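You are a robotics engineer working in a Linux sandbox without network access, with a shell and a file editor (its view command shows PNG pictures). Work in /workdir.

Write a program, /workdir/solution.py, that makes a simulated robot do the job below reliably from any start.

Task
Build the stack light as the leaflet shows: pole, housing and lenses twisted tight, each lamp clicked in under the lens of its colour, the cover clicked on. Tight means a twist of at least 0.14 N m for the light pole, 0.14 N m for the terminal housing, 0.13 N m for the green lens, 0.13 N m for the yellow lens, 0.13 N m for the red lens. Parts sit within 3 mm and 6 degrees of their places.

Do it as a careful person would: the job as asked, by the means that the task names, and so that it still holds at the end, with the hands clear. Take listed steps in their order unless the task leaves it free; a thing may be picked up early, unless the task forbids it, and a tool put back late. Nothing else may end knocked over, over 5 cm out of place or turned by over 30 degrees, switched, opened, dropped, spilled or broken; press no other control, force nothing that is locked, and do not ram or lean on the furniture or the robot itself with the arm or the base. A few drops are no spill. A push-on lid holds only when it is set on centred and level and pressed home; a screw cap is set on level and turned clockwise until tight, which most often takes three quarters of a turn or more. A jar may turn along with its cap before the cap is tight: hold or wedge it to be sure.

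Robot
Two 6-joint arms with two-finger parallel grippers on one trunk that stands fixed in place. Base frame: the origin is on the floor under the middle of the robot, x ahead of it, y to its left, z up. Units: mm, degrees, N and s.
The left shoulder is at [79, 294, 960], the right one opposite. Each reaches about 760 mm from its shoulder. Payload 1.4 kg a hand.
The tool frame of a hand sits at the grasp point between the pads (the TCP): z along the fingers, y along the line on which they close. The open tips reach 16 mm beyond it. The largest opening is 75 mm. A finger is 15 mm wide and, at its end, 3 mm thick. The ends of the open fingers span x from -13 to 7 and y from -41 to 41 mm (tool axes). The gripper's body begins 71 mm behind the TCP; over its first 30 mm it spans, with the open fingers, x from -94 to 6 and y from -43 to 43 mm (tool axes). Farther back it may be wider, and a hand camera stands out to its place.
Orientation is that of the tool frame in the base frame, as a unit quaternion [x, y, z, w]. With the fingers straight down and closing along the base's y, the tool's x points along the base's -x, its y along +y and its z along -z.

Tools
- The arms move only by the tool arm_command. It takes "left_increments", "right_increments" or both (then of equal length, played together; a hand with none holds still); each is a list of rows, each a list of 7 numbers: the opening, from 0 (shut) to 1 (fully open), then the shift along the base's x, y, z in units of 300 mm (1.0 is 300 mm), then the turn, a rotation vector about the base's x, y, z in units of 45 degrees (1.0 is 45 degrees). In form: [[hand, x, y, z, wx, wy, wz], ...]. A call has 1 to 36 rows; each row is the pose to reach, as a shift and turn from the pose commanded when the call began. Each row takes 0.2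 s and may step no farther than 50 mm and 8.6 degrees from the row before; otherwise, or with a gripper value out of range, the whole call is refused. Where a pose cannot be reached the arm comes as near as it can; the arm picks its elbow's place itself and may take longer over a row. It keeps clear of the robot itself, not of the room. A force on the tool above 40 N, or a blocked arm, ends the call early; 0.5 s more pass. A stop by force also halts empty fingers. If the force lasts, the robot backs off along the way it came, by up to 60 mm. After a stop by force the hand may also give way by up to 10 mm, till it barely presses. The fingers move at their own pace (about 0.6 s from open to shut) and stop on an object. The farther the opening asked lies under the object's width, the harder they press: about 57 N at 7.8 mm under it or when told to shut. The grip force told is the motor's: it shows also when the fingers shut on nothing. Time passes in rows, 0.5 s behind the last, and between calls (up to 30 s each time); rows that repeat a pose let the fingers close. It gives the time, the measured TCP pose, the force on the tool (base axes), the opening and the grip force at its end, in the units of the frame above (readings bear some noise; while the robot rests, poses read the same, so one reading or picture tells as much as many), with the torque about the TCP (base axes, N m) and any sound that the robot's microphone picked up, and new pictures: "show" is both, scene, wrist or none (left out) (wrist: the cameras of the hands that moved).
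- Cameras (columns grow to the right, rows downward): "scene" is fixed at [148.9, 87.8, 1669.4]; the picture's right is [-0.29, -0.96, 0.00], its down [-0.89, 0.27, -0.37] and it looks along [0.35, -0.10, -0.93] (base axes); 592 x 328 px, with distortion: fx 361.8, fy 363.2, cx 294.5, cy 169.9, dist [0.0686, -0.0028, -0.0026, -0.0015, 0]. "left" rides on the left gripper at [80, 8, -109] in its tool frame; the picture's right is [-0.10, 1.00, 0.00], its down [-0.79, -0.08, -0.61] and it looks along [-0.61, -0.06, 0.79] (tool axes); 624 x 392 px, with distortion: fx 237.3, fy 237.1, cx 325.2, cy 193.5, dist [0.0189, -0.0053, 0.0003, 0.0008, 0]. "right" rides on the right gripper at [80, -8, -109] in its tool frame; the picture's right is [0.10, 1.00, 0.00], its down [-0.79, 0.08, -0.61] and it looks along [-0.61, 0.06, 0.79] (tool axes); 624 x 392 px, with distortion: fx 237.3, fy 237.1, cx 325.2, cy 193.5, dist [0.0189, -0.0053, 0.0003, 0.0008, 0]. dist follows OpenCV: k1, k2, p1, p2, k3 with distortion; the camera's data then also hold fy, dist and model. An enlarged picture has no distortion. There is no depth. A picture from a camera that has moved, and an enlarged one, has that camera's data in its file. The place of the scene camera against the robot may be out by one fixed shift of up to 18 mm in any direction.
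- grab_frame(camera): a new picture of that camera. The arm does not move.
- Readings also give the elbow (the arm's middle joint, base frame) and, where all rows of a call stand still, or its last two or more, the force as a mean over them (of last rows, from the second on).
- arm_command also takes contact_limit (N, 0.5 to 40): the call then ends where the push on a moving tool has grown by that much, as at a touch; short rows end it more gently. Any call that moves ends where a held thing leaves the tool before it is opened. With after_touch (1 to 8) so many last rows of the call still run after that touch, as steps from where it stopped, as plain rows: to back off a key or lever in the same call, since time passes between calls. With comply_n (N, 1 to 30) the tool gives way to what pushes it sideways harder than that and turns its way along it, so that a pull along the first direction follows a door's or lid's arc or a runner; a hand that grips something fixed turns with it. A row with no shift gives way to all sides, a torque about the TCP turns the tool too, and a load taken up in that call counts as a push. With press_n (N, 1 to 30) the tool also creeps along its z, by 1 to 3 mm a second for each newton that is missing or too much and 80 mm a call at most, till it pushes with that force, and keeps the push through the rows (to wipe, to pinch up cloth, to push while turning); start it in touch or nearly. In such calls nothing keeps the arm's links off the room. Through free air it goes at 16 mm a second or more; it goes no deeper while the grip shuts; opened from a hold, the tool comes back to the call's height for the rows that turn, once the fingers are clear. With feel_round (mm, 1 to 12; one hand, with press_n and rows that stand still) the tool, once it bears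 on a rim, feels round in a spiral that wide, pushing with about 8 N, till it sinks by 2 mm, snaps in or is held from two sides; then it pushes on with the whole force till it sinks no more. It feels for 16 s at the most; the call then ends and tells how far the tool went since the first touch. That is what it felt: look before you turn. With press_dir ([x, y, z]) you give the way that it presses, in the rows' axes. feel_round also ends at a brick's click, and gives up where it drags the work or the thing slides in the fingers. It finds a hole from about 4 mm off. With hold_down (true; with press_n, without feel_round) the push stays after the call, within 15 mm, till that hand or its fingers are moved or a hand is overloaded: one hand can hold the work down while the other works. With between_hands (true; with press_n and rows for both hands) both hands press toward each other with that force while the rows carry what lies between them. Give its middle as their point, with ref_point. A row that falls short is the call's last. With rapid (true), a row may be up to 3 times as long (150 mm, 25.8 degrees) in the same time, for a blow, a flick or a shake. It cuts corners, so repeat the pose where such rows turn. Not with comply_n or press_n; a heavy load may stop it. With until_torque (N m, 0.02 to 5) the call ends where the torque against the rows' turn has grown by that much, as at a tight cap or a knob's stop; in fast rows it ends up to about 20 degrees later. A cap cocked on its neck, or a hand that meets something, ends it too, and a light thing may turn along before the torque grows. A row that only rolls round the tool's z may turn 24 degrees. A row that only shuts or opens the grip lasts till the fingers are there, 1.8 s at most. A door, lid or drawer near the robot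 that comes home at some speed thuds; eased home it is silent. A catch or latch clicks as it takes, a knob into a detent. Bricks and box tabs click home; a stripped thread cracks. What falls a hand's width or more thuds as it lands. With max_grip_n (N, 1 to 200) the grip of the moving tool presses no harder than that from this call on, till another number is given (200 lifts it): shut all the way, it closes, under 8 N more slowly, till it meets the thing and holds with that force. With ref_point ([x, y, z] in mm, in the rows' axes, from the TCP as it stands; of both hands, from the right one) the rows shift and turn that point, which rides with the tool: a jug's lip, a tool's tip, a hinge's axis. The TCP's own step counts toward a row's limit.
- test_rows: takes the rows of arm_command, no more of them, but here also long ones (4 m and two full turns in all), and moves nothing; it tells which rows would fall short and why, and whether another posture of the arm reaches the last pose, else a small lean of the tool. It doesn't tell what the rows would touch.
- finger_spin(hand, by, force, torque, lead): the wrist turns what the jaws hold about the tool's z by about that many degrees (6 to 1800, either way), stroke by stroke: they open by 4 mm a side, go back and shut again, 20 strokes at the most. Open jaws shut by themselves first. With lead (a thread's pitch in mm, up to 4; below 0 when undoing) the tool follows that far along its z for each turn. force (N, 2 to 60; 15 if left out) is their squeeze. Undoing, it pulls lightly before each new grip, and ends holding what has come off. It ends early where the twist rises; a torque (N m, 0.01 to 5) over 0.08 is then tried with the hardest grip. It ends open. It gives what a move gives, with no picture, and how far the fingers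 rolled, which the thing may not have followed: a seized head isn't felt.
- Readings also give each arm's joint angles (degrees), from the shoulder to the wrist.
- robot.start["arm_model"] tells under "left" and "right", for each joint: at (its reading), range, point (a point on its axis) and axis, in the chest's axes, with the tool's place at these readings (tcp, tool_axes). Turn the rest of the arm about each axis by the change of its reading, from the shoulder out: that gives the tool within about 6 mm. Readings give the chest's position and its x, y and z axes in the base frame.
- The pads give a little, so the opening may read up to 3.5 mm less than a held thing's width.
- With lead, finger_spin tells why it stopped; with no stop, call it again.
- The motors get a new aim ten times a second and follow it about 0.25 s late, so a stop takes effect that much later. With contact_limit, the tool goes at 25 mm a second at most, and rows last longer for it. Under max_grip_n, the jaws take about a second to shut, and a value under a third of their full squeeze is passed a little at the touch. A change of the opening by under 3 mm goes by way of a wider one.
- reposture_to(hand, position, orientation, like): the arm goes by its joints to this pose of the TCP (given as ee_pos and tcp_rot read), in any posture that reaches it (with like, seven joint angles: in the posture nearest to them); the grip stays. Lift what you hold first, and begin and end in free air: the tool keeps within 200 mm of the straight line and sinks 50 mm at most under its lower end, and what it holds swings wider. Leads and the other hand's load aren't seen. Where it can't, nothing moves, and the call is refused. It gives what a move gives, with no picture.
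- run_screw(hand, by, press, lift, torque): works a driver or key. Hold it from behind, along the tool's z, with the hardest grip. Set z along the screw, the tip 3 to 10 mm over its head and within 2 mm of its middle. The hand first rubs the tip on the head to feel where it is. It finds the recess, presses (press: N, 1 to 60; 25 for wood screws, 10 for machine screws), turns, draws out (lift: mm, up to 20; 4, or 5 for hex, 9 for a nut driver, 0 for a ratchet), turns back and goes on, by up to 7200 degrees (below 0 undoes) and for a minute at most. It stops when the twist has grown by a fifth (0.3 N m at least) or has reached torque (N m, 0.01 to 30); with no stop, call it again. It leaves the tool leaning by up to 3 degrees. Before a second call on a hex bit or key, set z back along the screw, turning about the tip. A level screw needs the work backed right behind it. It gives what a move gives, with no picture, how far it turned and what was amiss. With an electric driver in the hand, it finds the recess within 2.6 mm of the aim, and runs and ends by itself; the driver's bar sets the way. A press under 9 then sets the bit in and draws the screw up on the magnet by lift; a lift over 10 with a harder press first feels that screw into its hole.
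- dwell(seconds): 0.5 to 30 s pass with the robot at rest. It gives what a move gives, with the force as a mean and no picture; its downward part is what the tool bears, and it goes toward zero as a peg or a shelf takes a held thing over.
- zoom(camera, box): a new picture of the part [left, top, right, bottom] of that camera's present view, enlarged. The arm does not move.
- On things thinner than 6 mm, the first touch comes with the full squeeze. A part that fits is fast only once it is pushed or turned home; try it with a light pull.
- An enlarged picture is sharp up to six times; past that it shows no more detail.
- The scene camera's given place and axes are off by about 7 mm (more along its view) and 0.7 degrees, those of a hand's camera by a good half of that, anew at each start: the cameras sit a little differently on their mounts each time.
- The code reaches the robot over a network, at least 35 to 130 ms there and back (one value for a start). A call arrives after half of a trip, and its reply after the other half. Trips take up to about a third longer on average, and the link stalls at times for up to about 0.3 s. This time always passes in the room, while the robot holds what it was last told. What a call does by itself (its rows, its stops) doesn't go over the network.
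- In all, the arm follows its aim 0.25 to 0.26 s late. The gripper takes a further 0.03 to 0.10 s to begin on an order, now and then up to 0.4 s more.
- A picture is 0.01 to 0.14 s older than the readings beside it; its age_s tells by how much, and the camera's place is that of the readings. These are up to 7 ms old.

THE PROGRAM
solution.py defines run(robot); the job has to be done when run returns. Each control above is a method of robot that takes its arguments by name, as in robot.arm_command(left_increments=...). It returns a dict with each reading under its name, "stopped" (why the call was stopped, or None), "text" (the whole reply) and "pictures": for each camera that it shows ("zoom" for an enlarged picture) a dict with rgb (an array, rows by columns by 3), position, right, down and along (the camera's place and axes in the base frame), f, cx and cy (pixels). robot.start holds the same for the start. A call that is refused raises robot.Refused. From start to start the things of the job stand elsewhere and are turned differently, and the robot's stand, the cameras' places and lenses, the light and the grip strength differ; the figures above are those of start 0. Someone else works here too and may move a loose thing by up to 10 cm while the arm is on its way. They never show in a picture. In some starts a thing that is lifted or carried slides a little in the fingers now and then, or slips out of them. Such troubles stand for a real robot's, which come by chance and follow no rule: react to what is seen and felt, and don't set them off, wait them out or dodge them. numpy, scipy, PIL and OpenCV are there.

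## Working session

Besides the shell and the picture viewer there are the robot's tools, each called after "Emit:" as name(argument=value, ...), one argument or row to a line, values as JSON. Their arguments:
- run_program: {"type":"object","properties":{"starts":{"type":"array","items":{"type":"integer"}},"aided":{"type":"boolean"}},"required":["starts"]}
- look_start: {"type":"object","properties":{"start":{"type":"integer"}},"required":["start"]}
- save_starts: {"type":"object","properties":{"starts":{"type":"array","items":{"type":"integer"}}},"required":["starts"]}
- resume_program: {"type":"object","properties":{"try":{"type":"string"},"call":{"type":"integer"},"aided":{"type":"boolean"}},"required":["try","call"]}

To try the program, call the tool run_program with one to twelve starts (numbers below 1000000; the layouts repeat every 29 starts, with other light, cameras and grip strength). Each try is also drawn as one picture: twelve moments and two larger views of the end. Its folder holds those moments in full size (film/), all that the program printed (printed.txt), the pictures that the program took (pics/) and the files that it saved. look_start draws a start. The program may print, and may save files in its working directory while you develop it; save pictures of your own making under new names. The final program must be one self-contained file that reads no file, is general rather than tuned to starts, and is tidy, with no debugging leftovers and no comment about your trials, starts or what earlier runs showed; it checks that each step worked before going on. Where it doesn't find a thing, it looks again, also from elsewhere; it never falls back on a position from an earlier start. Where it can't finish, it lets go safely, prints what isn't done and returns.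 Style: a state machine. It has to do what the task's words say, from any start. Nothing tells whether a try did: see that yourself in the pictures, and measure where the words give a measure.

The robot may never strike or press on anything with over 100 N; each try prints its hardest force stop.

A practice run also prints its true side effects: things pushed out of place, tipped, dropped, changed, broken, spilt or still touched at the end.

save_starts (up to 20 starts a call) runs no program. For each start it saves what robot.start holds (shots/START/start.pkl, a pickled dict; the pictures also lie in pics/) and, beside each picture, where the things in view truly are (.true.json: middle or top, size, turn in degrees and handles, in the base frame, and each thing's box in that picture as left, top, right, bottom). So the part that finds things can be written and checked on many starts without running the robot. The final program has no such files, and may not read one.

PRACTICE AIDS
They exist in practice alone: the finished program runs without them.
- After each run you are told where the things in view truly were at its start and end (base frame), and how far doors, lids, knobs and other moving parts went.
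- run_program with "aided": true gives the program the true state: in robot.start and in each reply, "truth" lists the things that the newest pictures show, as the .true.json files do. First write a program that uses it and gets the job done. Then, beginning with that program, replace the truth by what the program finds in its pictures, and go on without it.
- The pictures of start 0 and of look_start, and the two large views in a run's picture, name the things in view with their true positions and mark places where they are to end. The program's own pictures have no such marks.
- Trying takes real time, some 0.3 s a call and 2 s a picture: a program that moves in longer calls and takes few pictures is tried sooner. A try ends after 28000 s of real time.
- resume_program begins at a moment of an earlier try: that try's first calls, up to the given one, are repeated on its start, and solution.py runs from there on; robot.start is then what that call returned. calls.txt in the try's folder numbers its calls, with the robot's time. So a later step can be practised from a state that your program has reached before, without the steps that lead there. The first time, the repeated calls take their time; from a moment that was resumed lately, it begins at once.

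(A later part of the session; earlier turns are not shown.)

```bash
cd /workdir && wc -l src/*.py && cat b.sh && cat src/a_geom.py src/b_vision.py
```

```text
  162 src/a_geom.py
  315 src/b_vision.py
  293 src/c_arm.py
   98 src/d_fit.py
  336 src/e_rig.py
   56 src/f_space.py
  311 src/g_plan.py
  400 src/h_job.py
 1971 total
#!/bin/bash
# usage: b.sh [exp/file.py | run call [state]] -> development build
cd /workdir; cat src/[a-y]_*.py dev/dbg.py > solution.py
if [ $# -ge 2 ]; then printf 'def main(robot):\n    job,st=restore("%s",%s,"%s");job.run(st)\n' $1 $2 "${3:-*}" >> solution.py; elif [ $# = 1 ]; then cat $1 >> solution.py; fi
python3 -m py_compile solution.py
"""Builds the stack light with two arms.

Units are mm, degrees, N and N m. A pose is a 4 x 4 matrix in the base frame.
"""
import copy
import functools
import itertools
from collections import namedtuple

import cv2
import numpy as np
from scipy.spatial import ConvexHull
from scipy.spatial.transform import Rotation

# ---------------------------------------------------------------- geometry

UP = np.array([0.0, 0.0, 1.0])
SIDE = {"left": 1, "right": -1}


def rot(vector):
    """The rotation matrix of a rotation vector."""
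    return cv2.Rodrigues(np.radians(np.array(vector, float)))[0]


def rotvec(matrix):
    return np.degrees(Rotation.from_matrix(matrix[:3, :3]).as_rotvec())


def pose(matrix, place):
    out = np.eye(4)
    out[:3, :3], out[:3, 3] = matrix, place
    return out


def inverse(frame):
    return pose(frame[:3, :3].T, -frame[:3, :3].T @ frame[:3, 3])


def apply(frame, points):
    return np.asarray(points) @ frame[:3, :3].T + frame[:3, 3]


def shifted(frame, shift):
    return pose(frame[:3, :3], frame[:3, 3] + shift)


def turned(frame, vector, about):
    """The pose turned by a rotation vector about a point."""
    turn = rot(vector)
    return pose(turn, about - turn @ about) @ frame


def unit(vector):
    return vector / (np.linalg.norm(vector, axis=-1, keepdims=True) + 1e-12)


def turn_between(a, b):
    """The shortest rotation vector that takes direction a to direction b."""
    normal = np.cross(a, b)
    return unit(normal) * np.degrees(np.arctan2(np.linalg.norm(normal), a @ b))


def heading(vector):
    return np.degrees(np.arctan2(vector[1], vector[0]))


def level(angle):
    """The level unit vector with this heading."""
    return np.array([np.cos(np.radians(angle)), np.sin(np.radians(angle)), 0.0])


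def lies(axis):
    return abs(axis[2]) < 0.5


def wrap(angle):
    return (angle + 180) % 360 - 180


def attitude(yaw, tilt):
    """Tool axes with level jaws, the fingers leaning from straight down toward the heading yaw."""
    return rot([0, 0, yaw]) @ rot([0, 180 - tilt, 0])


def box(xs, ys, zs):
    return np.array(list(itertools.product(xs, ys, zs)), float)


def lattice(low, high, step=1):
    """A grid of points in a plane, as rows by columns by two."""
    return np.stack(np.meshgrid(np.arange(low[0], high[0], step), np.arange(low[1], high[1], step)), -1)


def apart(a, b):
    """The level distance between points."""
    return np.linalg.norm(np.asarray(a)[..., :2] - np.asarray(b)[..., :2], axis=-1)


# -------------------------------------------------------------- kinematics

REST_ANGLES = np.array([0.0, 0, 90, 0, 90, 0])


class Chain:
    """The six joints of one arm, taken from the robot's own arm model."""

    def __init__(self, start, hand):
        model = start["arm_model"][hand]
        chest = pose(np.array(start["chest axes"]).T, start["chest position"])
        joints = [i for i, (low, high) in enumerate(model["range"]) if high > low]
        self.low, self.high = np.array(model["range"])[joints].T
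        points, axes, moved = [], [], chest
        for i, rest in zip(joints, REST_ANGLES):
            point, axis = np.array(model["point"][i]), unit(np.array(model["axis"][i]))
            points.append(apply(moved, point))
            axes.append(moved[:3, :3] @ axis)
            moved = moved @ turned(np.eye(4), axis * (rest - model["at"][i]), point)
        self.points, self.axes = np.array(points), np.round(axes)
        tool = moved @ pose(np.array(model["tool_axes"]).T, model["tcp"])
        self.tool = pose(np.round(tool[:3, :3]), tool[:3, 3])
        self.base = self.points[0] * [1, 1, 0]
        self.twists = np.zeros((6, 4, 4))
        self.twists[:, :3, :3] = np.cross(np.eye(3), self.axes[:, None])
        self.twists[:, :3, 3] = np.cross(self.points, self.axes)

    def frames(self, q):
        """How each link has moved from its place at the rest angles, in one posture or in each of many."""
        steps = (np.eye(4) + np.sin(angle) * twist + (1 - np.cos(angle)) * (twist @ twist)
                 for angle, twist in zip(np.radians(q - REST_ANGLES).T[..., None, None], self.twists))
        return np.array(list(itertools.accumulate(steps, np.matmul)))

    def forward(self, q):
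        return self.frames(q)[-1] @ self.tool

    def levers(self, q, at=None):
        """How a point (the TCP if none is given) moves with each joint, in mm for each radian."""
        frames = self.frames(q)
        twists = frames @ self.twists @ np.linalg.inv(frames)
        at = (frames[-1] @ self.tool)[:3, 3] if at is None else at
        return np.einsum("jab,...b->...ja", twists[:, :3, :3], at) + twists[:, :3, 3]

    def solve(self, tool):
        """The elbow-up joint angles for a tool pose, whatever their limits; None if out of reach."""
        base, shoulder, elbow, pitch, yaw, roll = self.points
        link = tool @ inverse(self.tool)
        wrist = apply(link, [yaw[0], yaw[1], roll[2]]) - base
        swing = heading(wrist)
        turn = rot([0, 0, -swing]) @ link[:3, :3]
        dip = np.arctan2(-turn[2, 0], turn[0, 0])
        sideways = np.degrees(np.arcsin(np.clip(turn[1, 0], -1, 1)))
        spin = np.degrees(np.arctan2(-turn[1, 2], turn[1, 1]))
        out = np.hypot(*wrist[:2]) - (shoulder - base)[0] - (yaw - pitch)[0] * np.cos(dip)
        high = wrist[2] - (shoulder - base)[2] + (yaw - pitch)[0] * np.sin(dip)
        upper, fore, span = np.linalg.norm(elbow - shoulder), np.linalg.norm(pitch - elbow), np.hypot(out, high)
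        if not abs(upper - fore) < span < upper + fore:
            return None
        bend = np.arccos((span ** 2 - upper ** 2 - fore ** 2) / (2 * upper * fore))
        lean = np.degrees(np.arctan2(out, high) - np.arctan2(fore * np.sin(bend), upper + fore * np.cos(bend)))
        fold = np.degrees(bend + np.arcsin((pitch - elbow)[2] / fore))
        return np.array([swing * self.axes[0, 2], lean, fold, np.degrees(dip) + 90 - lean - fold,
                         90 + sideways * self.axes[4, 2], spin * self.axes[5, 0]])


# ------------------------------------------------------------------ shapes

TABLE_Z = 740.0
TABLE, BLACK, HOLE, STEEL, BEIGE, GREEN, YELLOW, RED, OTHER, HIDDEN = range(10)
COLOURS = np.array([[160, 148, 122], [48, 48, 50], [12, 12, 12], [160, 160, 162], [150, 140, 120],
                    [30, 105, 60], [205, 150, 20], [150, 32, 30], [0, 0, 0], [0, 0, 0]], float)
TINTS = {"green": GREEN, "yellow": YELLOW, "red": RED}


def stud(z, face):
    return [(5.8, z, face), (5.8, z + 7, STEEL), (5, z + 7, STEEL), (5, z + 9, STEEL), (0, z + 9, STEEL)]


def neck(z):
    return [(25.05, z, BLACK), (21.4, z, BLACK), (21.4, z + 4.4, BLACK), (20.2, z + 6, BLACK),
            (5.6, z + 6, BLACK), (0, z + 6, HOLE)]


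def lamp_profile(tint):
    return [(5.1, 0, BEIGE), (5.1, 9, BEIGE), (7.85, 9, BEIGE), (7.85, 12, BEIGE), (7.85, 27, tint),
            (6.05, 30.6, tint), (3.9, 32.5, tint), (2.1, 33.5, tint), (0, 34, tint)]


class Part:
    """A part of the kit: a solid of revolution, in rows of radius, height and the material up to that corner.

    When home, its underside lies overlap mm below the top of the part under it. The fingertips hold it
    at grip_height. Its holder is None on the table, else the arm that grips it or the part that it sits on.
    """

    def __init__(self, name, profile, weight, grip_height, under=None, overlap=0, torque=None):
        self.name, self.weight, self.grip_height = name, weight, grip_height
        self.under, self.overlap, self.torque = under, overlap, torque
        self.profile = np.array([(0, 0, BLACK)] + profile, float)
        self.radius, self.height = self.profile[:, :2].max(0)
        self.width = 2 * self.profile[self.profile[:, 1] > grip_height, 0].max()
        self.storey = under.storey + under.height - overlap if under else 0
        self.found, self.holder, self.fast = False, None, False

    def middle(self, base, axis):
        return base + axis * self.height / 2

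    def stature(self, axis):
        """How high its middle is over the table when it rests there with this axis."""
        return self.radius if lies(axis) else self.height / 2

    def resting(self, spot, axis):
        """Its place when it rests on the table with its middle over a spot."""
        return np.r_[spot[:2], TABLE_Z + self.stature(axis)] - axis * self.height / 2, axis


def kit():
    """The parts in the order in which the leaflet builds them."""
    foot = Part("light foot", [(45, 0, BLACK), (45, 9, BLACK), (42, 12, BLACK), (17, 12, BLACK), (17, 19, BLACK),
                               (16, 20, BLACK)] + stud(20, BLACK), 6.5, 14.5)
    pole = Part("light pole", [(12.5, 0, STEEL), (12.5, 50, STEEL)] + stud(50, STEEL), 0.8, 22, foot, 9, 0.14)
    parts = [foot, pole, Part("terminal housing", [(25.05, 0, BLACK)] + neck(34), 0.7, 12, pole, 9, 0.14)]
    for colour, tint in TINTS.items():
        parts += [Part(colour + " lamp", lamp_profile(tint), 0.1, 17, parts[-1], 9),
                  Part(colour + " lens", [(25.05, 0, tint), (25.05, 40, tint)] + neck(46), 0.7, 18, parts[-1], 6, 0.13)]
    cover = [(25.05, 0, BLACK), (25.05, 14, BLACK), (24.2, 15, BLACK), (0, 15, BLACK)]
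    return parts + [Part("top cover", cover, 0.2, 4, parts[-1], 6)]


LYING = [level(angle) for angle in range(0, 360, 30)]
RESTS = [UP, -UP] + LYING  # the axes that a fallen part may have
FULL_OPENING = 75.0

# A finger in tool axes, with y counted outward from its pad: its outline, and two hulls that fill it.
FINGER_OUTLINE = np.array([(-35, 0.7, -18.8), (-6.7, -0.2, 15), (5.3, 0, 16.4), (7.4, 2, 14.1),
                           (8.6, 6.2, -14.7), (9.2, 20.1, -49.4)])
FINGER_WAIST = [(8.6, 6.2, -14.7), (8.6, 0.3, -14.7), (-31.6, 0.6, -14.7), (-31.6, 6.2, -14.7)]
FINGER_HULLS = [np.array(FINGER_WAIST + [(-6.7, -0.2, 15), (-6.7, 2, 15), (5.3, 0, 16.4), (7.4, 2, 14.1)]),
                np.array(FINGER_WAIST + [(9.3, 22, -53), (10, 24, -72), (10, 1, -72), (-80, 1, -72),
                                         (-80, 24, -72)])]
PALM = box((-94, 11), (-45, 45), (-135, -64))


def nominal_mount(hand):
    """Where a hand's camera is meant to sit in the tool frame."""
    side = SIDE[hand]
    return pose(rot([0, 0, 90 + 5.6 * side]) @ rot([-37.75, 0, 0]), [80.2, 7.85 * side, -109])


def opening_for(width):
    return min(width + 30, FULL_OPENING)


def hand_hulls(opening):
    """Convex point sets that make up a gripper, in tool axes."""
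    return [PALM] + [(hull + [0, opening / 2, 0]) * [1, side, 1] for hull in FINGER_HULLS for side in (-1, 1)]


# ------------------------------------------------------------------ vision


def tones(rgb):
    """Log brightness and two log colour ratios, which shading hardly changes."""
    log = np.log(np.asarray(rgb, np.float32) + 20)
    return np.stack([log.mean(-1), 1.5 * (log[..., 0] - log[..., 1]),
                     1.5 * (log[..., :2].mean(-1) - log[..., 2])], -1)


TONES = tones(COLOURS)


def sample(image, pixels, method=cv2.INTER_LINEAR):
    pixels = pixels.astype(np.float32)
    return cv2.remap(image, pixels[..., 0], pixels[..., 1], method, borderMode=cv2.BORDER_REPLICATE)


def grown(mask, radius):
    """A mask widened by so many pixels, or narrowed if that is below 0."""
    disc = cv2.getStructuringElement(cv2.MORPH_ELLIPSE, (2 * abs(radius) + 1,) * 2)
    return (cv2.dilate if radius > 0 else cv2.erode)(mask.astype(np.uint8), disc) > 0


def inset(mask):
    """How many pixels each pixel lies inside a mask."""
    return cv2.distanceTransform(mask.astype(np.uint8), cv2.DIST_L2, cv2.DIST_MASK_PRECISE)


class View:
    """A picture without distortion, with its pinhole model."""

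    def __init__(self, rgb, focal, centre):
        self.rgb, self.focal, self.centre = rgb.astype(np.float32), focal, centre
        self.size = np.array(rgb.shape[1::-1])
        self.tones = tones(cv2.GaussianBlur(self.rgb, (0, 0), 0.8))
        self.light = cv2.GaussianBlur((self.rgb / 255) ** 2.2, (0, 0), 0.6)

    @classmethod
    def of(cls, picture, gains):
        rgb, focal, cx, cy = picture["rgb"], picture["f"], picture["cx"], picture["cy"]
        if picture.get("dist") is not None:
            real, ideal = (np.array([[focal, 0, cx], [0, fy, cy], [0, 0, 1]]) for fy in (picture["fy"], focal))
            grid = cv2.initUndistortRectifyMap(real, np.array(picture["dist"]), None, ideal, rgb.shape[1::-1],
                                               cv2.CV_32FC2)[0]
            rgb = sample(rgb, grid, cv2.INTER_CUBIC)
        return cls(rgb * gains, focal, np.array([cx, cy]) - 0.5)

    def materials(self):
        """What each pixel seems to be made of."""
        bright, red, yellow = np.moveaxis(self.tones - TONES[TABLE], -1, 0)
        tests = {GREEN: red < -0.35, RED: red > 0.65, YELLOW: yellow > 0.45,
                 TABLE: (abs(red) < 0.06) & (abs(yellow) < 0.06) & (abs(bright + 0.22) < 0.45),
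                 BLACK: bright < -0.42, STEEL: (yellow < -0.06) & (bright < 0.35)}
        return np.select(list(tests.values()), list(tests), OTHER).astype(np.uint8)

    def halved(self):
        small = cv2.resize(self.rgb, None, fx=0.5, fy=0.5, interpolation=cv2.INTER_AREA)
        return View(small, self.focal / 2, (self.centre - 0.5) / 2)

    def pixels(self, points):
        return points[..., :2] / points[..., 2:] * self.focal + self.centre

    def rays(self, pixels):
        return np.concatenate([(pixels - self.centre) / self.focal, np.ones(pixels.shape[:-1] + (1,))], -1)

    def contains(self, pixels, margin=5):
        return (pixels > margin).all(-1) & (pixels < self.size - 1 - margin).all(-1)


def hit_solid(profile, base, axis, rays):
    """The depth at which rays from the origin meet a solid of revolution, and the material there."""
    depth, material = np.full(len(rays), np.inf), np.zeros(len(rays), int)
    radius, height = profile[:, :2].max(0)
    middle, length = base + axis * height / 2, (rays * rays).sum(1)
    near = middle @ middle - (rays @ middle) ** 2 / length < radius ** 2 + height ** 2 / 4 + 1
    if near.any():
        z0, dz = -base @ axis, (rays[near] @ axis)[:, None]
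        a, b, c = length[near, None] - dz ** 2, -(rays[near] @ base)[:, None] - z0 * dz, base @ base - z0 ** 2
        (r1, h1), (r2, h2) = profile[:-1, :2].T, profile[1:, :2].T
        with np.errstate(all="ignore"):
            slope = (r2 - r1) / (h2 - h1)
            r0 = r1 + slope * (z0 - h1)
            qa, qb, qc = a - (slope * dz) ** 2, b - r0 * slope * dz, c - r0 ** 2
            t = np.where(h1 == h2, (h1 - z0) / dz, (-qb - np.sqrt(qb * qb - qa * qc)) / qa)
            z, r = z0 + t * dz, np.sqrt(a * t * t + 2 * b * t + c)
            met = np.where(h1 == h2, (r - r1) * (r - r2) <= 0, (z >= h1) & (z <= h2)) & (t > 0)
        t = np.where(met, t, np.inf)
        depth[near], material[near] = t.min(1), profile[1:, 2][t.argmin(1)]
    return depth, material


def hit_hull(planes, rays):
    """The depth at which rays from the origin meet a convex body."""
    slope = rays @ planes[:, :3].T
    with np.errstate(all="ignore"):
        t = -planes[:, 3] / slope
    enter, leave = np.where(slope < 0, t, 0).max(1), np.where(slope > 0, t, np.inf).min(1)
    return np.where(enter < leave, enter, np.inf)


def contours(profile, base, axis, step):
    """Points and tangents of a solid's silhouette and colour borders, as seen from the origin."""
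    height = -base @ axis
    toward = -base - height * axis
    distance, e1 = np.linalg.norm(toward), unit(toward)
    e2 = np.cross(axis, e1)
    run = np.diff(profile[:, :2], axis=0)
    offset = -run[:, 1] * profile[:-1, 0] - run[:, 0] * (height - profile[:-1, 1])
    points, tangents = [], []
    for i, (radius, z, material) in enumerate(profile[1:-1], 1):
        angle = np.linspace(-np.pi, np.pi, int(2 * np.pi * radius / step) + 4, endpoint=False)
        below, above = (run[k, 1] * distance * np.cos(angle) + offset[k] > 0 for k in (i - 1, i))
        angle = angle[(below != above) | (below & (material != profile[i + 1, 2]))][:, None]
        points.append(base + axis * z + radius * (np.cos(angle) * e1 + np.sin(angle) * e2))
        tangents.append(np.cos(angle) * e2 - np.sin(angle) * e1)
        count = int(np.hypot(*run[i]) / step + 0.7)
        if count and abs(offset[i]) < run[i, 1] * distance:
            cosine = -offset[i] / (run[i, 1] * distance)
            along = profile[i, :2] + run[i] * (np.arange(count)[:, None] + 0.5) / count
            for side in (-1, 1):
                out = cosine * e1 + side * np.sqrt(1 - cosine ** 2) * e2
                points.append(base + along[:, 1:] * axis + along[:, :1] * out)
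                tangents.append(np.tile(run[i, 0] * out + run[i, 1] * axis, (count, 1)))
    return np.vstack(points), np.vstack(tangents)


class Edges:
    """Points on model edges with their pixels and normals, and the change of tone expected across each."""

    def __init__(self, view, points, tangents):
        keep = (points[:, 2] > 20) & view.contains(view.pixels(points))
        self.view, self.points, self.pixels = view, points[keep], view.pixels(points[keep])
        self.normals = unit(1e3 * (view.pixels(self.points + 1e-3 * tangents[keep]) - self.pixels)[:, ::-1] * [1, -1])
        self.change, self.shiny = np.tile(TONES[TABLE] - TONES[BLACK], (len(self), 1)), np.zeros(len(self), bool)

    def __len__(self):
        return len(self.points)

    def keep(self, chosen):
        self.points, self.pixels, self.normals = self.points[chosen], self.pixels[chosen], self.normals[chosen]
        self.change, self.shiny = self.change[chosen], self.shiny[chosen]

    def density(self):
        """How many pixels make a millimetre."""
        return self.view.focal / self.points[:, 2].mean()

    def slopes(self):
        """How far each edge moves along its normal when its point moves."""
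        sink = -(self.normals * self.points[:, :2]).sum(1) / self.points[:, 2]
        return np.c_[self.normals, sink] * self.view.focal / self.points[:, 2:]

    def merit(self, steps, some=slice(None)):
        """How well steps of tone suit the edges. Between pale things hue counts most; metal may mirror anything."""
        sharpness = self.shiny[some] * 0.8 * np.tanh(np.linalg.norm(steps, axis=2) / 0.25)
        stress = np.where(abs(self.change[some, :1]) < 0.25, [0.25, 1, 1], 1)
        steps, change = steps * stress, self.change[some] * stress
        size = np.linalg.norm(change, axis=1)
        along = (steps * change).sum(2) / size
        agreement = np.tanh(1.8 * along / size) * np.clip(along / (np.linalg.norm(steps, axis=2) + 0.02), 0, 1)
        return np.maximum(agreement, sharpness)

    def support(self, shifts):
        """For each shift of the whole outline, how well it lies on fitting edges."""
        some = slice(0, None, 1 + len(self) // 150)
        pixels, across = self.pixels[some] + shifts[:, None], 1.5 * self.normals[some]
        steps = sample(self.view.tones, pixels + across) - sample(self.view.tones, pixels - across)
        return self.merit(steps, some).mean(1)

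    def locate(self, reach):
        """How far along its normal each edge really lies, and how much to trust that (0 if not found)."""
        places = np.arange(-reach - 3, reach + 3.01, 0.5)
        line = self.pixels[:, None] + self.normals[:, None] * places[:, None]
        rows, tone = np.arange(len(self)), sample(self.view.tones, line).swapaxes(0, 1)
        merit = self.merit(tone[9:-3] - tone[3:-9]).T
        best = (merit * np.exp(-0.5 * (places[6:-6] / (reach + 1)) ** 2)).argmax(1)
        light = sample(self.view.light, line, cv2.INTER_CUBIC)[rows[:, None], best[:, None] + np.arange(13)]
        before, after = light[:, 2], light[:, 10]
        rise = ((light[:, 2:] - light[:, :-2]) * (after - before)[:, None]).sum(2)
        peak = rise[:, 1:-1].argmax(1) + 1
        a, b, c = rise[rows, peak - 1], rise[rows, peak], rise[rows, peak + 1]
        glare = 0.2 * (after - before).sum(1) / ((after + before).sum(1) + 1e-3)
        offset = places[best + peak + 1] + 0.25 * (a - c) / np.minimum(a - 2 * b + c, -1e-12) + glare
        found = (merit[rows, best] > 0.2) & (b >= a) & (b >= c)
        contrast = merit[rows, best] * np.linalg.norm(self.change, axis=1)
        return np.where(found, offset, 0), found * np.clip(contrast / 0.6, 0.2, 1)


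class Scene:
    """Solids of revolution (profile, base, axis) before a camera, and convex bodies that may hide them."""

    def __init__(self, solids, bodies):
        self.solids, self.bodies = solids, [ConvexHull(points).equations for points in bodies]

    def cast(self, rays):
        """The depth and material of what each ray meets first."""
        shape, rays = rays.shape[:-1], rays.reshape(-1, 3)
        depth, material = np.full(len(rays), np.inf), np.full(len(rays), TABLE)
        hits = [hit_solid(*solid, rays) for solid in self.solids]
        for hit, kind in hits + [(hit_hull(planes, rays), HIDDEN) for planes in self.bodies]:
            material = np.where(hit < depth, kind, material)
            depth = np.minimum(hit, depth)
        return depth.reshape(shape), material.reshape(shape)

    def mask(self, view):
        """The pixels that show any of it."""
        depth = self.cast(view.rays(lattice((1, 1), view.size, 3)))[0]
        return sample(np.isfinite(depth).astype(np.float32), (lattice((0, 0), view.size) - 1) / 3) > 0

    def edges(self, view, solid):
        """The edges of a solid that should show clearly in the view."""
        profile, base, axis = solid
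        edges = Edges(view, *contours(profile, base, axis, 2.5 * max(base[2], 80) / view.focal))
        if len(edges):
            across = edges.pixels + edges.normals * np.array([-2, -0.15, 0.15, 2])[:, None, None]
            depth, kind = self.cast(view.rays(across))
            edges.change, edges.shiny = TONES[kind[2]] - TONES[kind[1]], np.isin(kind, (STEEL, BEIGE)).any(0)
            edges.keep((abs(depth[1:3].min(0) - edges.points[:, 2]) < 5) & (kind[0] == kind[1]) & (kind[2] == kind[3])
                       & (kind != HIDDEN).all(0) & (np.linalg.norm(edges.change, axis=1) > 0.15))
        return edges
```

```bash
cd /workdir && cat src/c_arm.py src/d_fit.py
```

```text
# -------------------------------------------------------------------- arms

STIFFNESS = np.array([1.4, 1.4, 1.4, 0.175, 0.175, 0.175])  # N m for each degree that a joint lags
FRICTION = np.array([0.5, 0.4, 0.38, 0.97, 1.0, 1.0])  # degrees of lag before an unloaded joint follows
BINDING = np.array([0, 0.135, 0.125, 0.28, 0.28, 0])  # what each N m of load adds to that
DROOP = np.array([0, 0.033, 0.025, 0.16, 0.16, 0])  # degrees that a freed joint sinks for each N m of load
PLAY = np.array([0.15, 0, 0, 0.15, 0.15, 0.1])  # degrees of backlash each way
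SHAKE = np.array([0.45, 1.4, -1.05, 1.15, 1.0, 0.9])
SHOULDER, WRIST = np.array([0, 1, 0, 0, 0, 0]), np.array([0, 0, 0, 1, 1, 0])
LINK_MASSES = np.array([1.47, 0.98, 0.47, 0.4, 0.7])
LINK_MIDDLES = [(80, 1092), (203, 1254), (399, 1323), (434, 1284), (465, 1284)]
HOVER = 70  # mm over a grip at which a hand arrives and leaves
STRETCHED = 50  # degrees of elbow bend under which the arm swings on after a move
SLACK = 0.11  # degrees of joint error that change with every move

# What is learnt of an arm from its pictures: the expected values and their spreads.
ARM_ERRORS = {
    "offset": ([0] * 6, [0.5, 0.6, 0.7, 2.4, 1.8, 2.2]),
    "gain": ([0] * 6, [0.15, 0.3, 0.3, 0.5, 0.3, 0.15]),
    "flex": ([0.08, 0.08, 0.08, 0.6, 0.6, 0.5], [0.02, 0.04, 0.05, 0.3, 0.3, 0.3]),
    "slack": ([0] * 6, [SLACK] * 6),
    "stand": ([0, 0, 0, 0, -1], [15, 5, 5, 0.25, 0.5]),
    "mount": ([0] * 6, [2.7, 2.7, 5.5, 0.35, 0.35, 0.35]),
}


class Setback(Exception):
    """A step did not go as planned."""


class Belief:
    """A Gaussian estimate of named blocks of numbers."""

    def __init__(self):
        self.mean, self.cov, self.slots = np.zeros(0), np.zeros((0, 0)), {}

    def __getitem__(self, name):
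        return self.mean[self.slots[name]]

    def reset(self, name, value, spread):
        """Start a block afresh, with one deviation for each of its numbers."""
        if name not in self.slots:
            self.slots[name] = slice(len(self.mean), len(self.mean) + len(value))
            self.mean, self.cov = np.pad(self.mean, (0, len(value))), np.pad(self.cov, (0, len(value)))
        self.fade(name, 0.0)
        self.mean[self.slots[name]] = value
        self.loosen(name, spread)

    def fade(self, name, share):
        slot = self.slots[name]
        self.mean[slot] *= share
        self.cov[:, slot] *= share
        self.cov.T[:, slot] *= share

    def loosen(self, name, spread):
        """Add doubt: one deviation for each number, or rows of deviations that go together."""
        rows = np.diag(spread) if np.ndim(spread) == 1 else spread
        self.cov[self.slots[name], self.slots[name]] += rows.T @ rows

    def saved(self):
        return self.mean.copy(), self.cov.copy()

    def restore(self, saved):
        self.mean, self.cov = (each.copy() for each in saved)

    def slopes(self, function):
        """The derivative of a function that reads this belief."""
        now, columns = function(), []
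        for i in range(len(self.mean)):
            self.mean[i] += 1e-4
            columns.append((function() - now) / 1e-4)
            self.mean[i] -= 1e-4
        return np.array(columns).T

    def learn(self, misses):
        """Update so that misses(), in units of their noise, become small; a few of them may be false."""
        prior = self.mean.copy()
        for scale in (30, 10, 4, 2):
            slopes, miss = self.slopes(misses), misses()
            link = self.cov @ slopes.T
            gain = link @ np.linalg.inv(slopes @ link + np.diag((1 + (miss / scale) ** 2) ** 2 * scale / 2))
            self.mean = prior + gain @ (slopes @ (self.mean - prior) - miss)
        self.cov -= gain @ link.T


class Arm:
    """One arm: its readings, the estimate of where it truly is, and motion that allows for its soft joints.

    A posture is a set of true joint angles; q is what the motors read.
    """

    def __init__(self, rig, hand):
        self.rig, self.hand, self.chain, self.belief = rig, hand, Chain(rig.robot.start, hand), rig.belief
        for name, (value, spread) in ARM_ERRORS.items():
            self.belief.reset((hand, name), value, spread)
        self.q = self.load = self.force = self.torque = self.opening = None
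        self.play, self.press, self.gains = np.zeros(6), 0.0, np.ones(3)
        self.read(rig.robot.start)
        self.aim, self.grip = self.q.copy(), FULL_OPENING
        self.belief.learn(lambda: (self.tool() - self.chain.forward(self.q))[:3, 3] / 6)

    def read(self, reply):
        """Take in the readings of a reply."""
        def value(name):
            return np.array(reply[f"{self.hand}_{name}"], float)
        q = np.delete(value("joint angles"), 2)
        slopes, miss = np.radians(self.chain.levers(q)), value("ee_pos") - self.chain.forward(q)[:3, 3]
        q += slopes @ np.linalg.solve(slopes.T @ slopes + 4 * np.eye(3), miss)
        if self.q is not None:
            self.play = np.clip(self.play - 0.6 * (q - self.q), -PLAY, PLAY)
            self.unsettle(np.exp(-abs(q - self.q) / 4 - abs(q - self.q).max() / 40))
        self.q, self.load = q, self.loads(q)
        self.force, self.torque, self.opening = value("contact_force"), value("wrist_torque"), float(value("opening"))

    def unsettle(self, share):
        """Keep only this share of what is known of the small errors that change with every move."""
        self.belief.fade((self.hand, "slack"), share)
        self.belief.loosen((self.hand, "slack"), np.full(6, SLACK) * np.sqrt(1 - share ** 2))

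    def strain(self):
        """Allow for the links bending under a contact that has just begun or ended."""
        self.belief.loosen((self.hand, "slack"), np.full(6, 1.5 * SLACK))

    def loads(self, q):
        """The torques on the joints from the arm's weight and from its push."""
        middles = [apply(frame, [x, self.chain.base[1], z]) for frame, (x, z) in zip(self.chain.frames(q)[1:], LINK_MIDDLES)]
        levers = np.tril(self.chain.levers(q, np.array(middles))[..., 2], 1)
        return (self.press * self.chain.levers(q)[:, 2] - 9.81 * LINK_MASSES @ levers) / 1000

    def error(self, q, load):
        """How far the joints truly stand from the readings q."""
        offset, gain, flex, slack = (self.belief[self.hand, name] for name in ("offset", "gain", "flex", "slack"))
        return offset + slack + self.play + gain * np.radians(q - [25, 35, 70, 60, 90, 0]) + flex * load

    def posture(self):
        return self.q + self.error(self.q, self.load)

    def stand(self):
        """How the whole arm is shifted and tipped against its model."""
        x, y, z, roll, pitch = self.belief[self.hand, "stand"]
        return shifted(turned(np.eye(4), [roll, pitch, 0], self.chain.points[0]), [x, y, z])

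    def tool(self, posture=None):
        """Where the tool truly is, now or in a given posture."""
        return self.stand() @ self.chain.forward(self.posture() if posture is None else posture)

    def mount(self):
        change = self.belief[self.hand, "mount"]
        return nominal_mount(self.hand) @ pose(rot(change[3:]), change[:3])

    def camera(self):
        return self.tool() @ self.mount()

    def bearing(self, place):
        return heading(place - self.chain.base)

    def solve(self, tool, margin=0.0):
        """The posture for a tool pose; None if it lies within margin degrees of a limit or a straight elbow."""
        posture = self.chain.solve(inverse(self.stand()) @ tool)
        if posture is None:
            return None
        q = posture - self.error(self.q, self.load)
        return posture if min((q - self.chain.low).min(), (self.chain.high - q).min(), q[2] - 18) > margin else None

    def friction(self):
        return FRICTION + BINDING * abs(self.load)

    def aim_for(self, posture):
        """The motors' aims that hold a posture while the tool pushes down with the present press."""
        guess = posture - self.error(self.q, self.load)
        load, bracing = self.loads(guess), -self.press * self.chain.levers(posture)[:, 2] / 1000 / STIFFNESS
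        if self.press > 0:
            bracing += np.clip(bracing, -self.friction(), self.friction())
        return posture - self.error(guess, load) - DROOP * load + bracing

    def send(self, aims):
        """Give the motors these aims, one a row."""
        rows = []
        for aim in aims:
            aim = np.clip(aim, self.chain.low + 0.3, self.chain.high - 0.3)
            aim[2] = max(aim[2], 16)
            last = rows[-1] if rows else self.aim
            step = inverse(self.chain.forward(last)) @ self.chain.forward(aim)
            count = 1 + int(max(np.linalg.norm(step[:3, 3]) / 46, np.linalg.norm(rotvec(step)) / 8.2))
            rows += list(np.linspace(last, aim, count + 1)[1:])
        for first in range(0, len(rows), 36):
            start, increments = self.chain.forward(self.aim), []
            for goal in self.chain.forward(np.array(rows[first:first + 36])):
                increments.append(np.r_[self.grip / FULL_OPENING, (goal - start)[:3, 3] / 300,
                                        rotvec(goal @ inverse(start)) / 45].tolist())
            reply = self.rig.call("arm_command", **{self.hand + "_increments": increments})
            self.aim = rows[first + len(increments) - 1]
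            if reply["stopped"] or "out of reach" in reply["text"]:
                self.regain()
                raise Setback(reply["stopped"] or "a pose was out of reach")
        if self.q[2] < STRETCHED:
            self.rig.call("dwell", seconds=0.5)

    def regain(self):
        """Make the motors aim at where the arm stands, after a call that left their aim unknown."""
        self.aim, self.press = self.q.copy(), min(self.press, 0.0)
        tool = self.chain.forward(self.q)
        try:
            self.rig.call("reposture_to", hand=self.hand, position=tool[:3, 3].tolist(),
                          orientation=Rotation.from_matrix(tool[:3, :3]).as_quat().tolist())
        except self.rig.robot.Refused:
            pass

    def follow(self, path):
        """Run on from the first posture of a path, one a row, leading each joint by what its friction makes it lag."""
        aims, lead = [], self.aim - self.aim_for(path[0])
        for last, posture in zip(path, path[1:]):
            limit = 0.9 * (FRICTION + BINDING * abs(self.loads(posture)))
            lead = np.clip(lead + 4 * (posture - last), -limit, limit)
            aims.append(self.aim_for(posture) + lead)
        self.send(aims + [aims[-1], self.aim_for(path[-1])])

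    def run_through(self, postures, speed):
        """Follow the way through some postures at speed mm a row, with gentle ends."""
        postures = np.array([self.posture()] + list(postures))
        strides = np.linalg.norm(np.diff(self.chain.forward(postures)[:, :3, 3], axis=0), axis=1)
        swings = abs(np.diff(postures, axis=0)) / [5, 5, 5, 7, 7, 8]
        rows = np.r_[0, np.cumsum(np.maximum(strides / speed, swings.max(1)) + 1e-6)]
        steps = np.arange(3 + int(rows[-1]))
        times = np.r_[0, np.cumsum(np.minimum(np.minimum(steps, steps[::-1]) + 0.5, 2.5))]
        self.follow(np.array([np.interp(times * rows[-1] / times[-1], rows, joint) for joint in postures.T]).T)

    def need(self, tool):
        posture = self.solve(tool, -1.5)
        if posture is None:
            raise Setback("a pose is out of reach")
        return posture

    def move(self, goal, speed=10):
        """Go straight to a nearby pose."""
        start = self.tool()
        turn, shift = rotvec(goal @ inverse(start)), (goal - start)[:3, 3]
        self.run_through([self.need(shifted(turned(start, turn * share, start[:3, 3]), shift * share))
                          for share in np.linspace(0.2, 1, 5)], speed)

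    def above(self, tool):
        """The pose a little above another, leaning away from the base as far as the joints demand."""
        for lean in (0, 8, 16, 24):
            raised = shifted(turned(tool, level(self.bearing(tool[:3, 3]) - 90) * lean, tool[:3, 3]), UP * HOVER)
            if self.solve(raised, 1) is not None:
                break
        return raised

    def withdraw(self, weight=0.0):
        """Draw the hand up, with a load of this weight."""
        self.press = -weight
        self.move(self.above(self.tool()), 12)

    def shake(self, aim, size=0.45, joints=1):
        """Shake the motors' aims and let the shake die away, so that the joints slip free and end at the aim."""
        swings = [(-1) ** k * (np.sign(SHAKE) * self.friction() + SHAKE * beyond)
                  for k, beyond in enumerate(np.arange(size, -0.3, -0.12))]
        self.send([aim + swing * joints for swing in swings for _ in range(2)] + [aim])

    def settle(self, posture, tolerance, joints=1):
        """Bring the tool within tolerance mm of where it is in a nearby posture, as far as a few tries allow."""
        aim = self.aim_for(posture)
        for _ in range(4):
            if np.linalg.norm((self.tool() - self.tool(posture))[:3, 3]) < tolerance:
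                break
            self.shake(aim, joints=joints)
            trace('settle', self.hand[0], self.posture() - posture, (self.tool() - self.tool(posture))[:3, 3], tolerance, self.load[1:4], self.press)
            aim += 0.4 * joints * np.clip(posture - self.posture(), -1, 1)

    def bear(self, press):
        """Change the downward push of the tool; below 0 it carries a weight."""
        posture, self.press = self.posture(), press
        self.send(np.linspace(self.aim, self.aim_for(posture), 4)[1:])
        self.strain()

    def push(self, force):
        """Press down for a moment."""
        posture, self.press = self.posture(), force
        pushing, self.press = self.aim_for(posture), 0.0
        ramp = list(np.linspace(self.aim_for(posture), pushing, 3 + int(force / 3)))
        self.send(ramp + [pushing] + ramp[::-1])
        self.strain()

        self.grip = opening
        self.send([self.aim] * 4)
        self.strain()

    def let_go(self):
        self.bear(0)
        self.set_grip(opening_for(self.opening))


# ----------------------------------------------------------------- sensing


class Fit:
    """One Kalman update of the belief from the edges in a view.

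    state() gives six numbers for each thing in the view; outline(view) gives, by index, a thing's
    edges and how they move with its six numbers.
    """
    MATCH = 0.45

    def __init__(self, belief, state, outline):
        self.belief, self.outline, self.prior = belief, outline, belief.mean.copy()
        self.slopes = belief.slopes(state)
        self.link = belief.cov @ self.slopes.T
        self.spread = self.slopes @ self.link
        self.evidence = {}
        self.moved = self.gain = self.doubt = None
        self.solve()

    def solve(self):
        size = len(self.spread)
        weight, pull = np.zeros((size, size)), np.zeros(size)
        for k, (block, vector) in self.evidence.items():
            weight[6 * k:6 * k + 6, 6 * k:6 * k + 6], pull[6 * k:6 * k + 6] = block, vector
        shrink = np.linalg.inv(np.eye(size) + weight @ self.spread)
        self.belief.mean = self.prior + self.link @ shrink @ pull
        self.moved, self.gain = (self.spread @ shrink @ pull).reshape(-1, 6), shrink @ weight
        self.doubt = self.spread - self.spread @ self.gain @ self.spread

    def weigh(self, k, edges, slopes, offsets, weights, bias):
        """Note the evidence of one outline, which as a whole may be swollen, scaled or shifted by about bias pixels."""
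        spokes = edges.pixels - edges.pixels.mean(0)
        scale = (edges.normals * spokes).sum(1) / np.linalg.norm(spokes, axis=1).mean()
        scale *= max(1, 0.5 * edges.density())
        design = np.c_[slopes, np.sign(edges.change[:, 0]), scale, edges.normals]
        normal = (design.T * weights) @ design + np.diag([0] * 6 + [bias ** -2] * 4)
        pull = (design.T * weights) @ offsets
        drop = normal[:6, 6:] @ np.linalg.inv(normal[6:, 6:])
        self.evidence[k] = normal[:6, :6] - drop @ normal[6:, :6], pull[:6] - drop @ pull[6:]

    def blur(self, k, slopes):
        """How many pixels a thing's edges may still be off."""
        doubt = self.doubt[6 * k:6 * k + 6, 6 * k:6 * k + 6]
        return np.sqrt(max(((slopes @ doubt) * slopes).sum(1).max(), 0))

    def catch(self, view):
        """Slide each uncertain outline over the view, clearest first; returns those that match nowhere."""
        missing, outlines = set(), self.outline(view)
        for k in sorted(outlines, key=lambda k: -np.linalg.norm(outlines[k][0].change, axis=1).sum()):
            if k not in outlines or self.blur(k, outlines[k][1]) < 1.5:
                continue
            edges, slopes = outlines[k]
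            blur = self.blur(k, slopes)
            span = np.arange(-int(min(3 * blur, 45)), int(min(3 * blur, 45)) + 1, 1.0)
            shifts = np.stack(np.meshgrid(span, span), -1).reshape(-1, 2)
            support = edges.support(shifts) - 0.015 * (shifts ** 2).sum(1) / blur ** 2
            if support.max() < 0.25:
                missing.add(k)
                continue
            offsets = edges.normals @ shifts[support.argmax()] + slopes @ self.moved[k]
            self.weigh(k, edges, slopes, offsets, np.full(len(edges), 1 / len(edges)), 1.0)
            self.solve()
            outlines = self.outline(view)
        return missing

    def refine(self, view, reach, skip):
        """Pull the outlines onto the edges within reach pixels; returns the share of each that then fits."""
        found = {}
        for k, (edges, slopes) in self.outline(view).items():
            offsets, trust = edges.locate(reach)
            found[k] = edges, slopes, offsets + slopes @ self.moved[k], trust
        for scale in (reach / 2, reach / 3, reach / 4):
            self.evidence = {}
            for k, (edges, slopes, offsets, trust) in found.items():
                if k not in skip:
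                    weights = trust ** 2 / (1 + ((offsets - slopes @ self.moved[k]) / scale) ** 2)
                    self.weigh(k, edges, slopes, offsets, weights * min(1, 100 / len(edges)) / (reach / 4) ** 2, 0.2)
            self.solve()
        scores = {}
        for k, (edges, slopes, offsets, trust) in found.items():
            fits = (trust > 0) & (abs(offsets - slopes @ self.moved[k]) < max(1, 0.35 * edges.density()))
            scores[k] = np.average(fits, weights=np.minimum(np.linalg.norm(edges.change, axis=1), 0.7))
        return scores

    def run(self, view):
        views = [view]
        while views[0].focal > 420:
            views.insert(0, views[0].halved())
        skip = self.catch(views[0])
        for picture, reach in [(views[0], 5), (views[0], 4)] + [(each, 3) for each in views] + [(view, 2)]:
            scores = self.refine(picture, reach, skip)
        scores = self.refine(view, 2, {k for k, score in scores.items() if score < self.MATCH})
        self.belief.cov -= self.link @ self.gain @ self.link.T
        self.belief.cov = (self.belief.cov + self.belief.cov.T) / 2
        return scores
```

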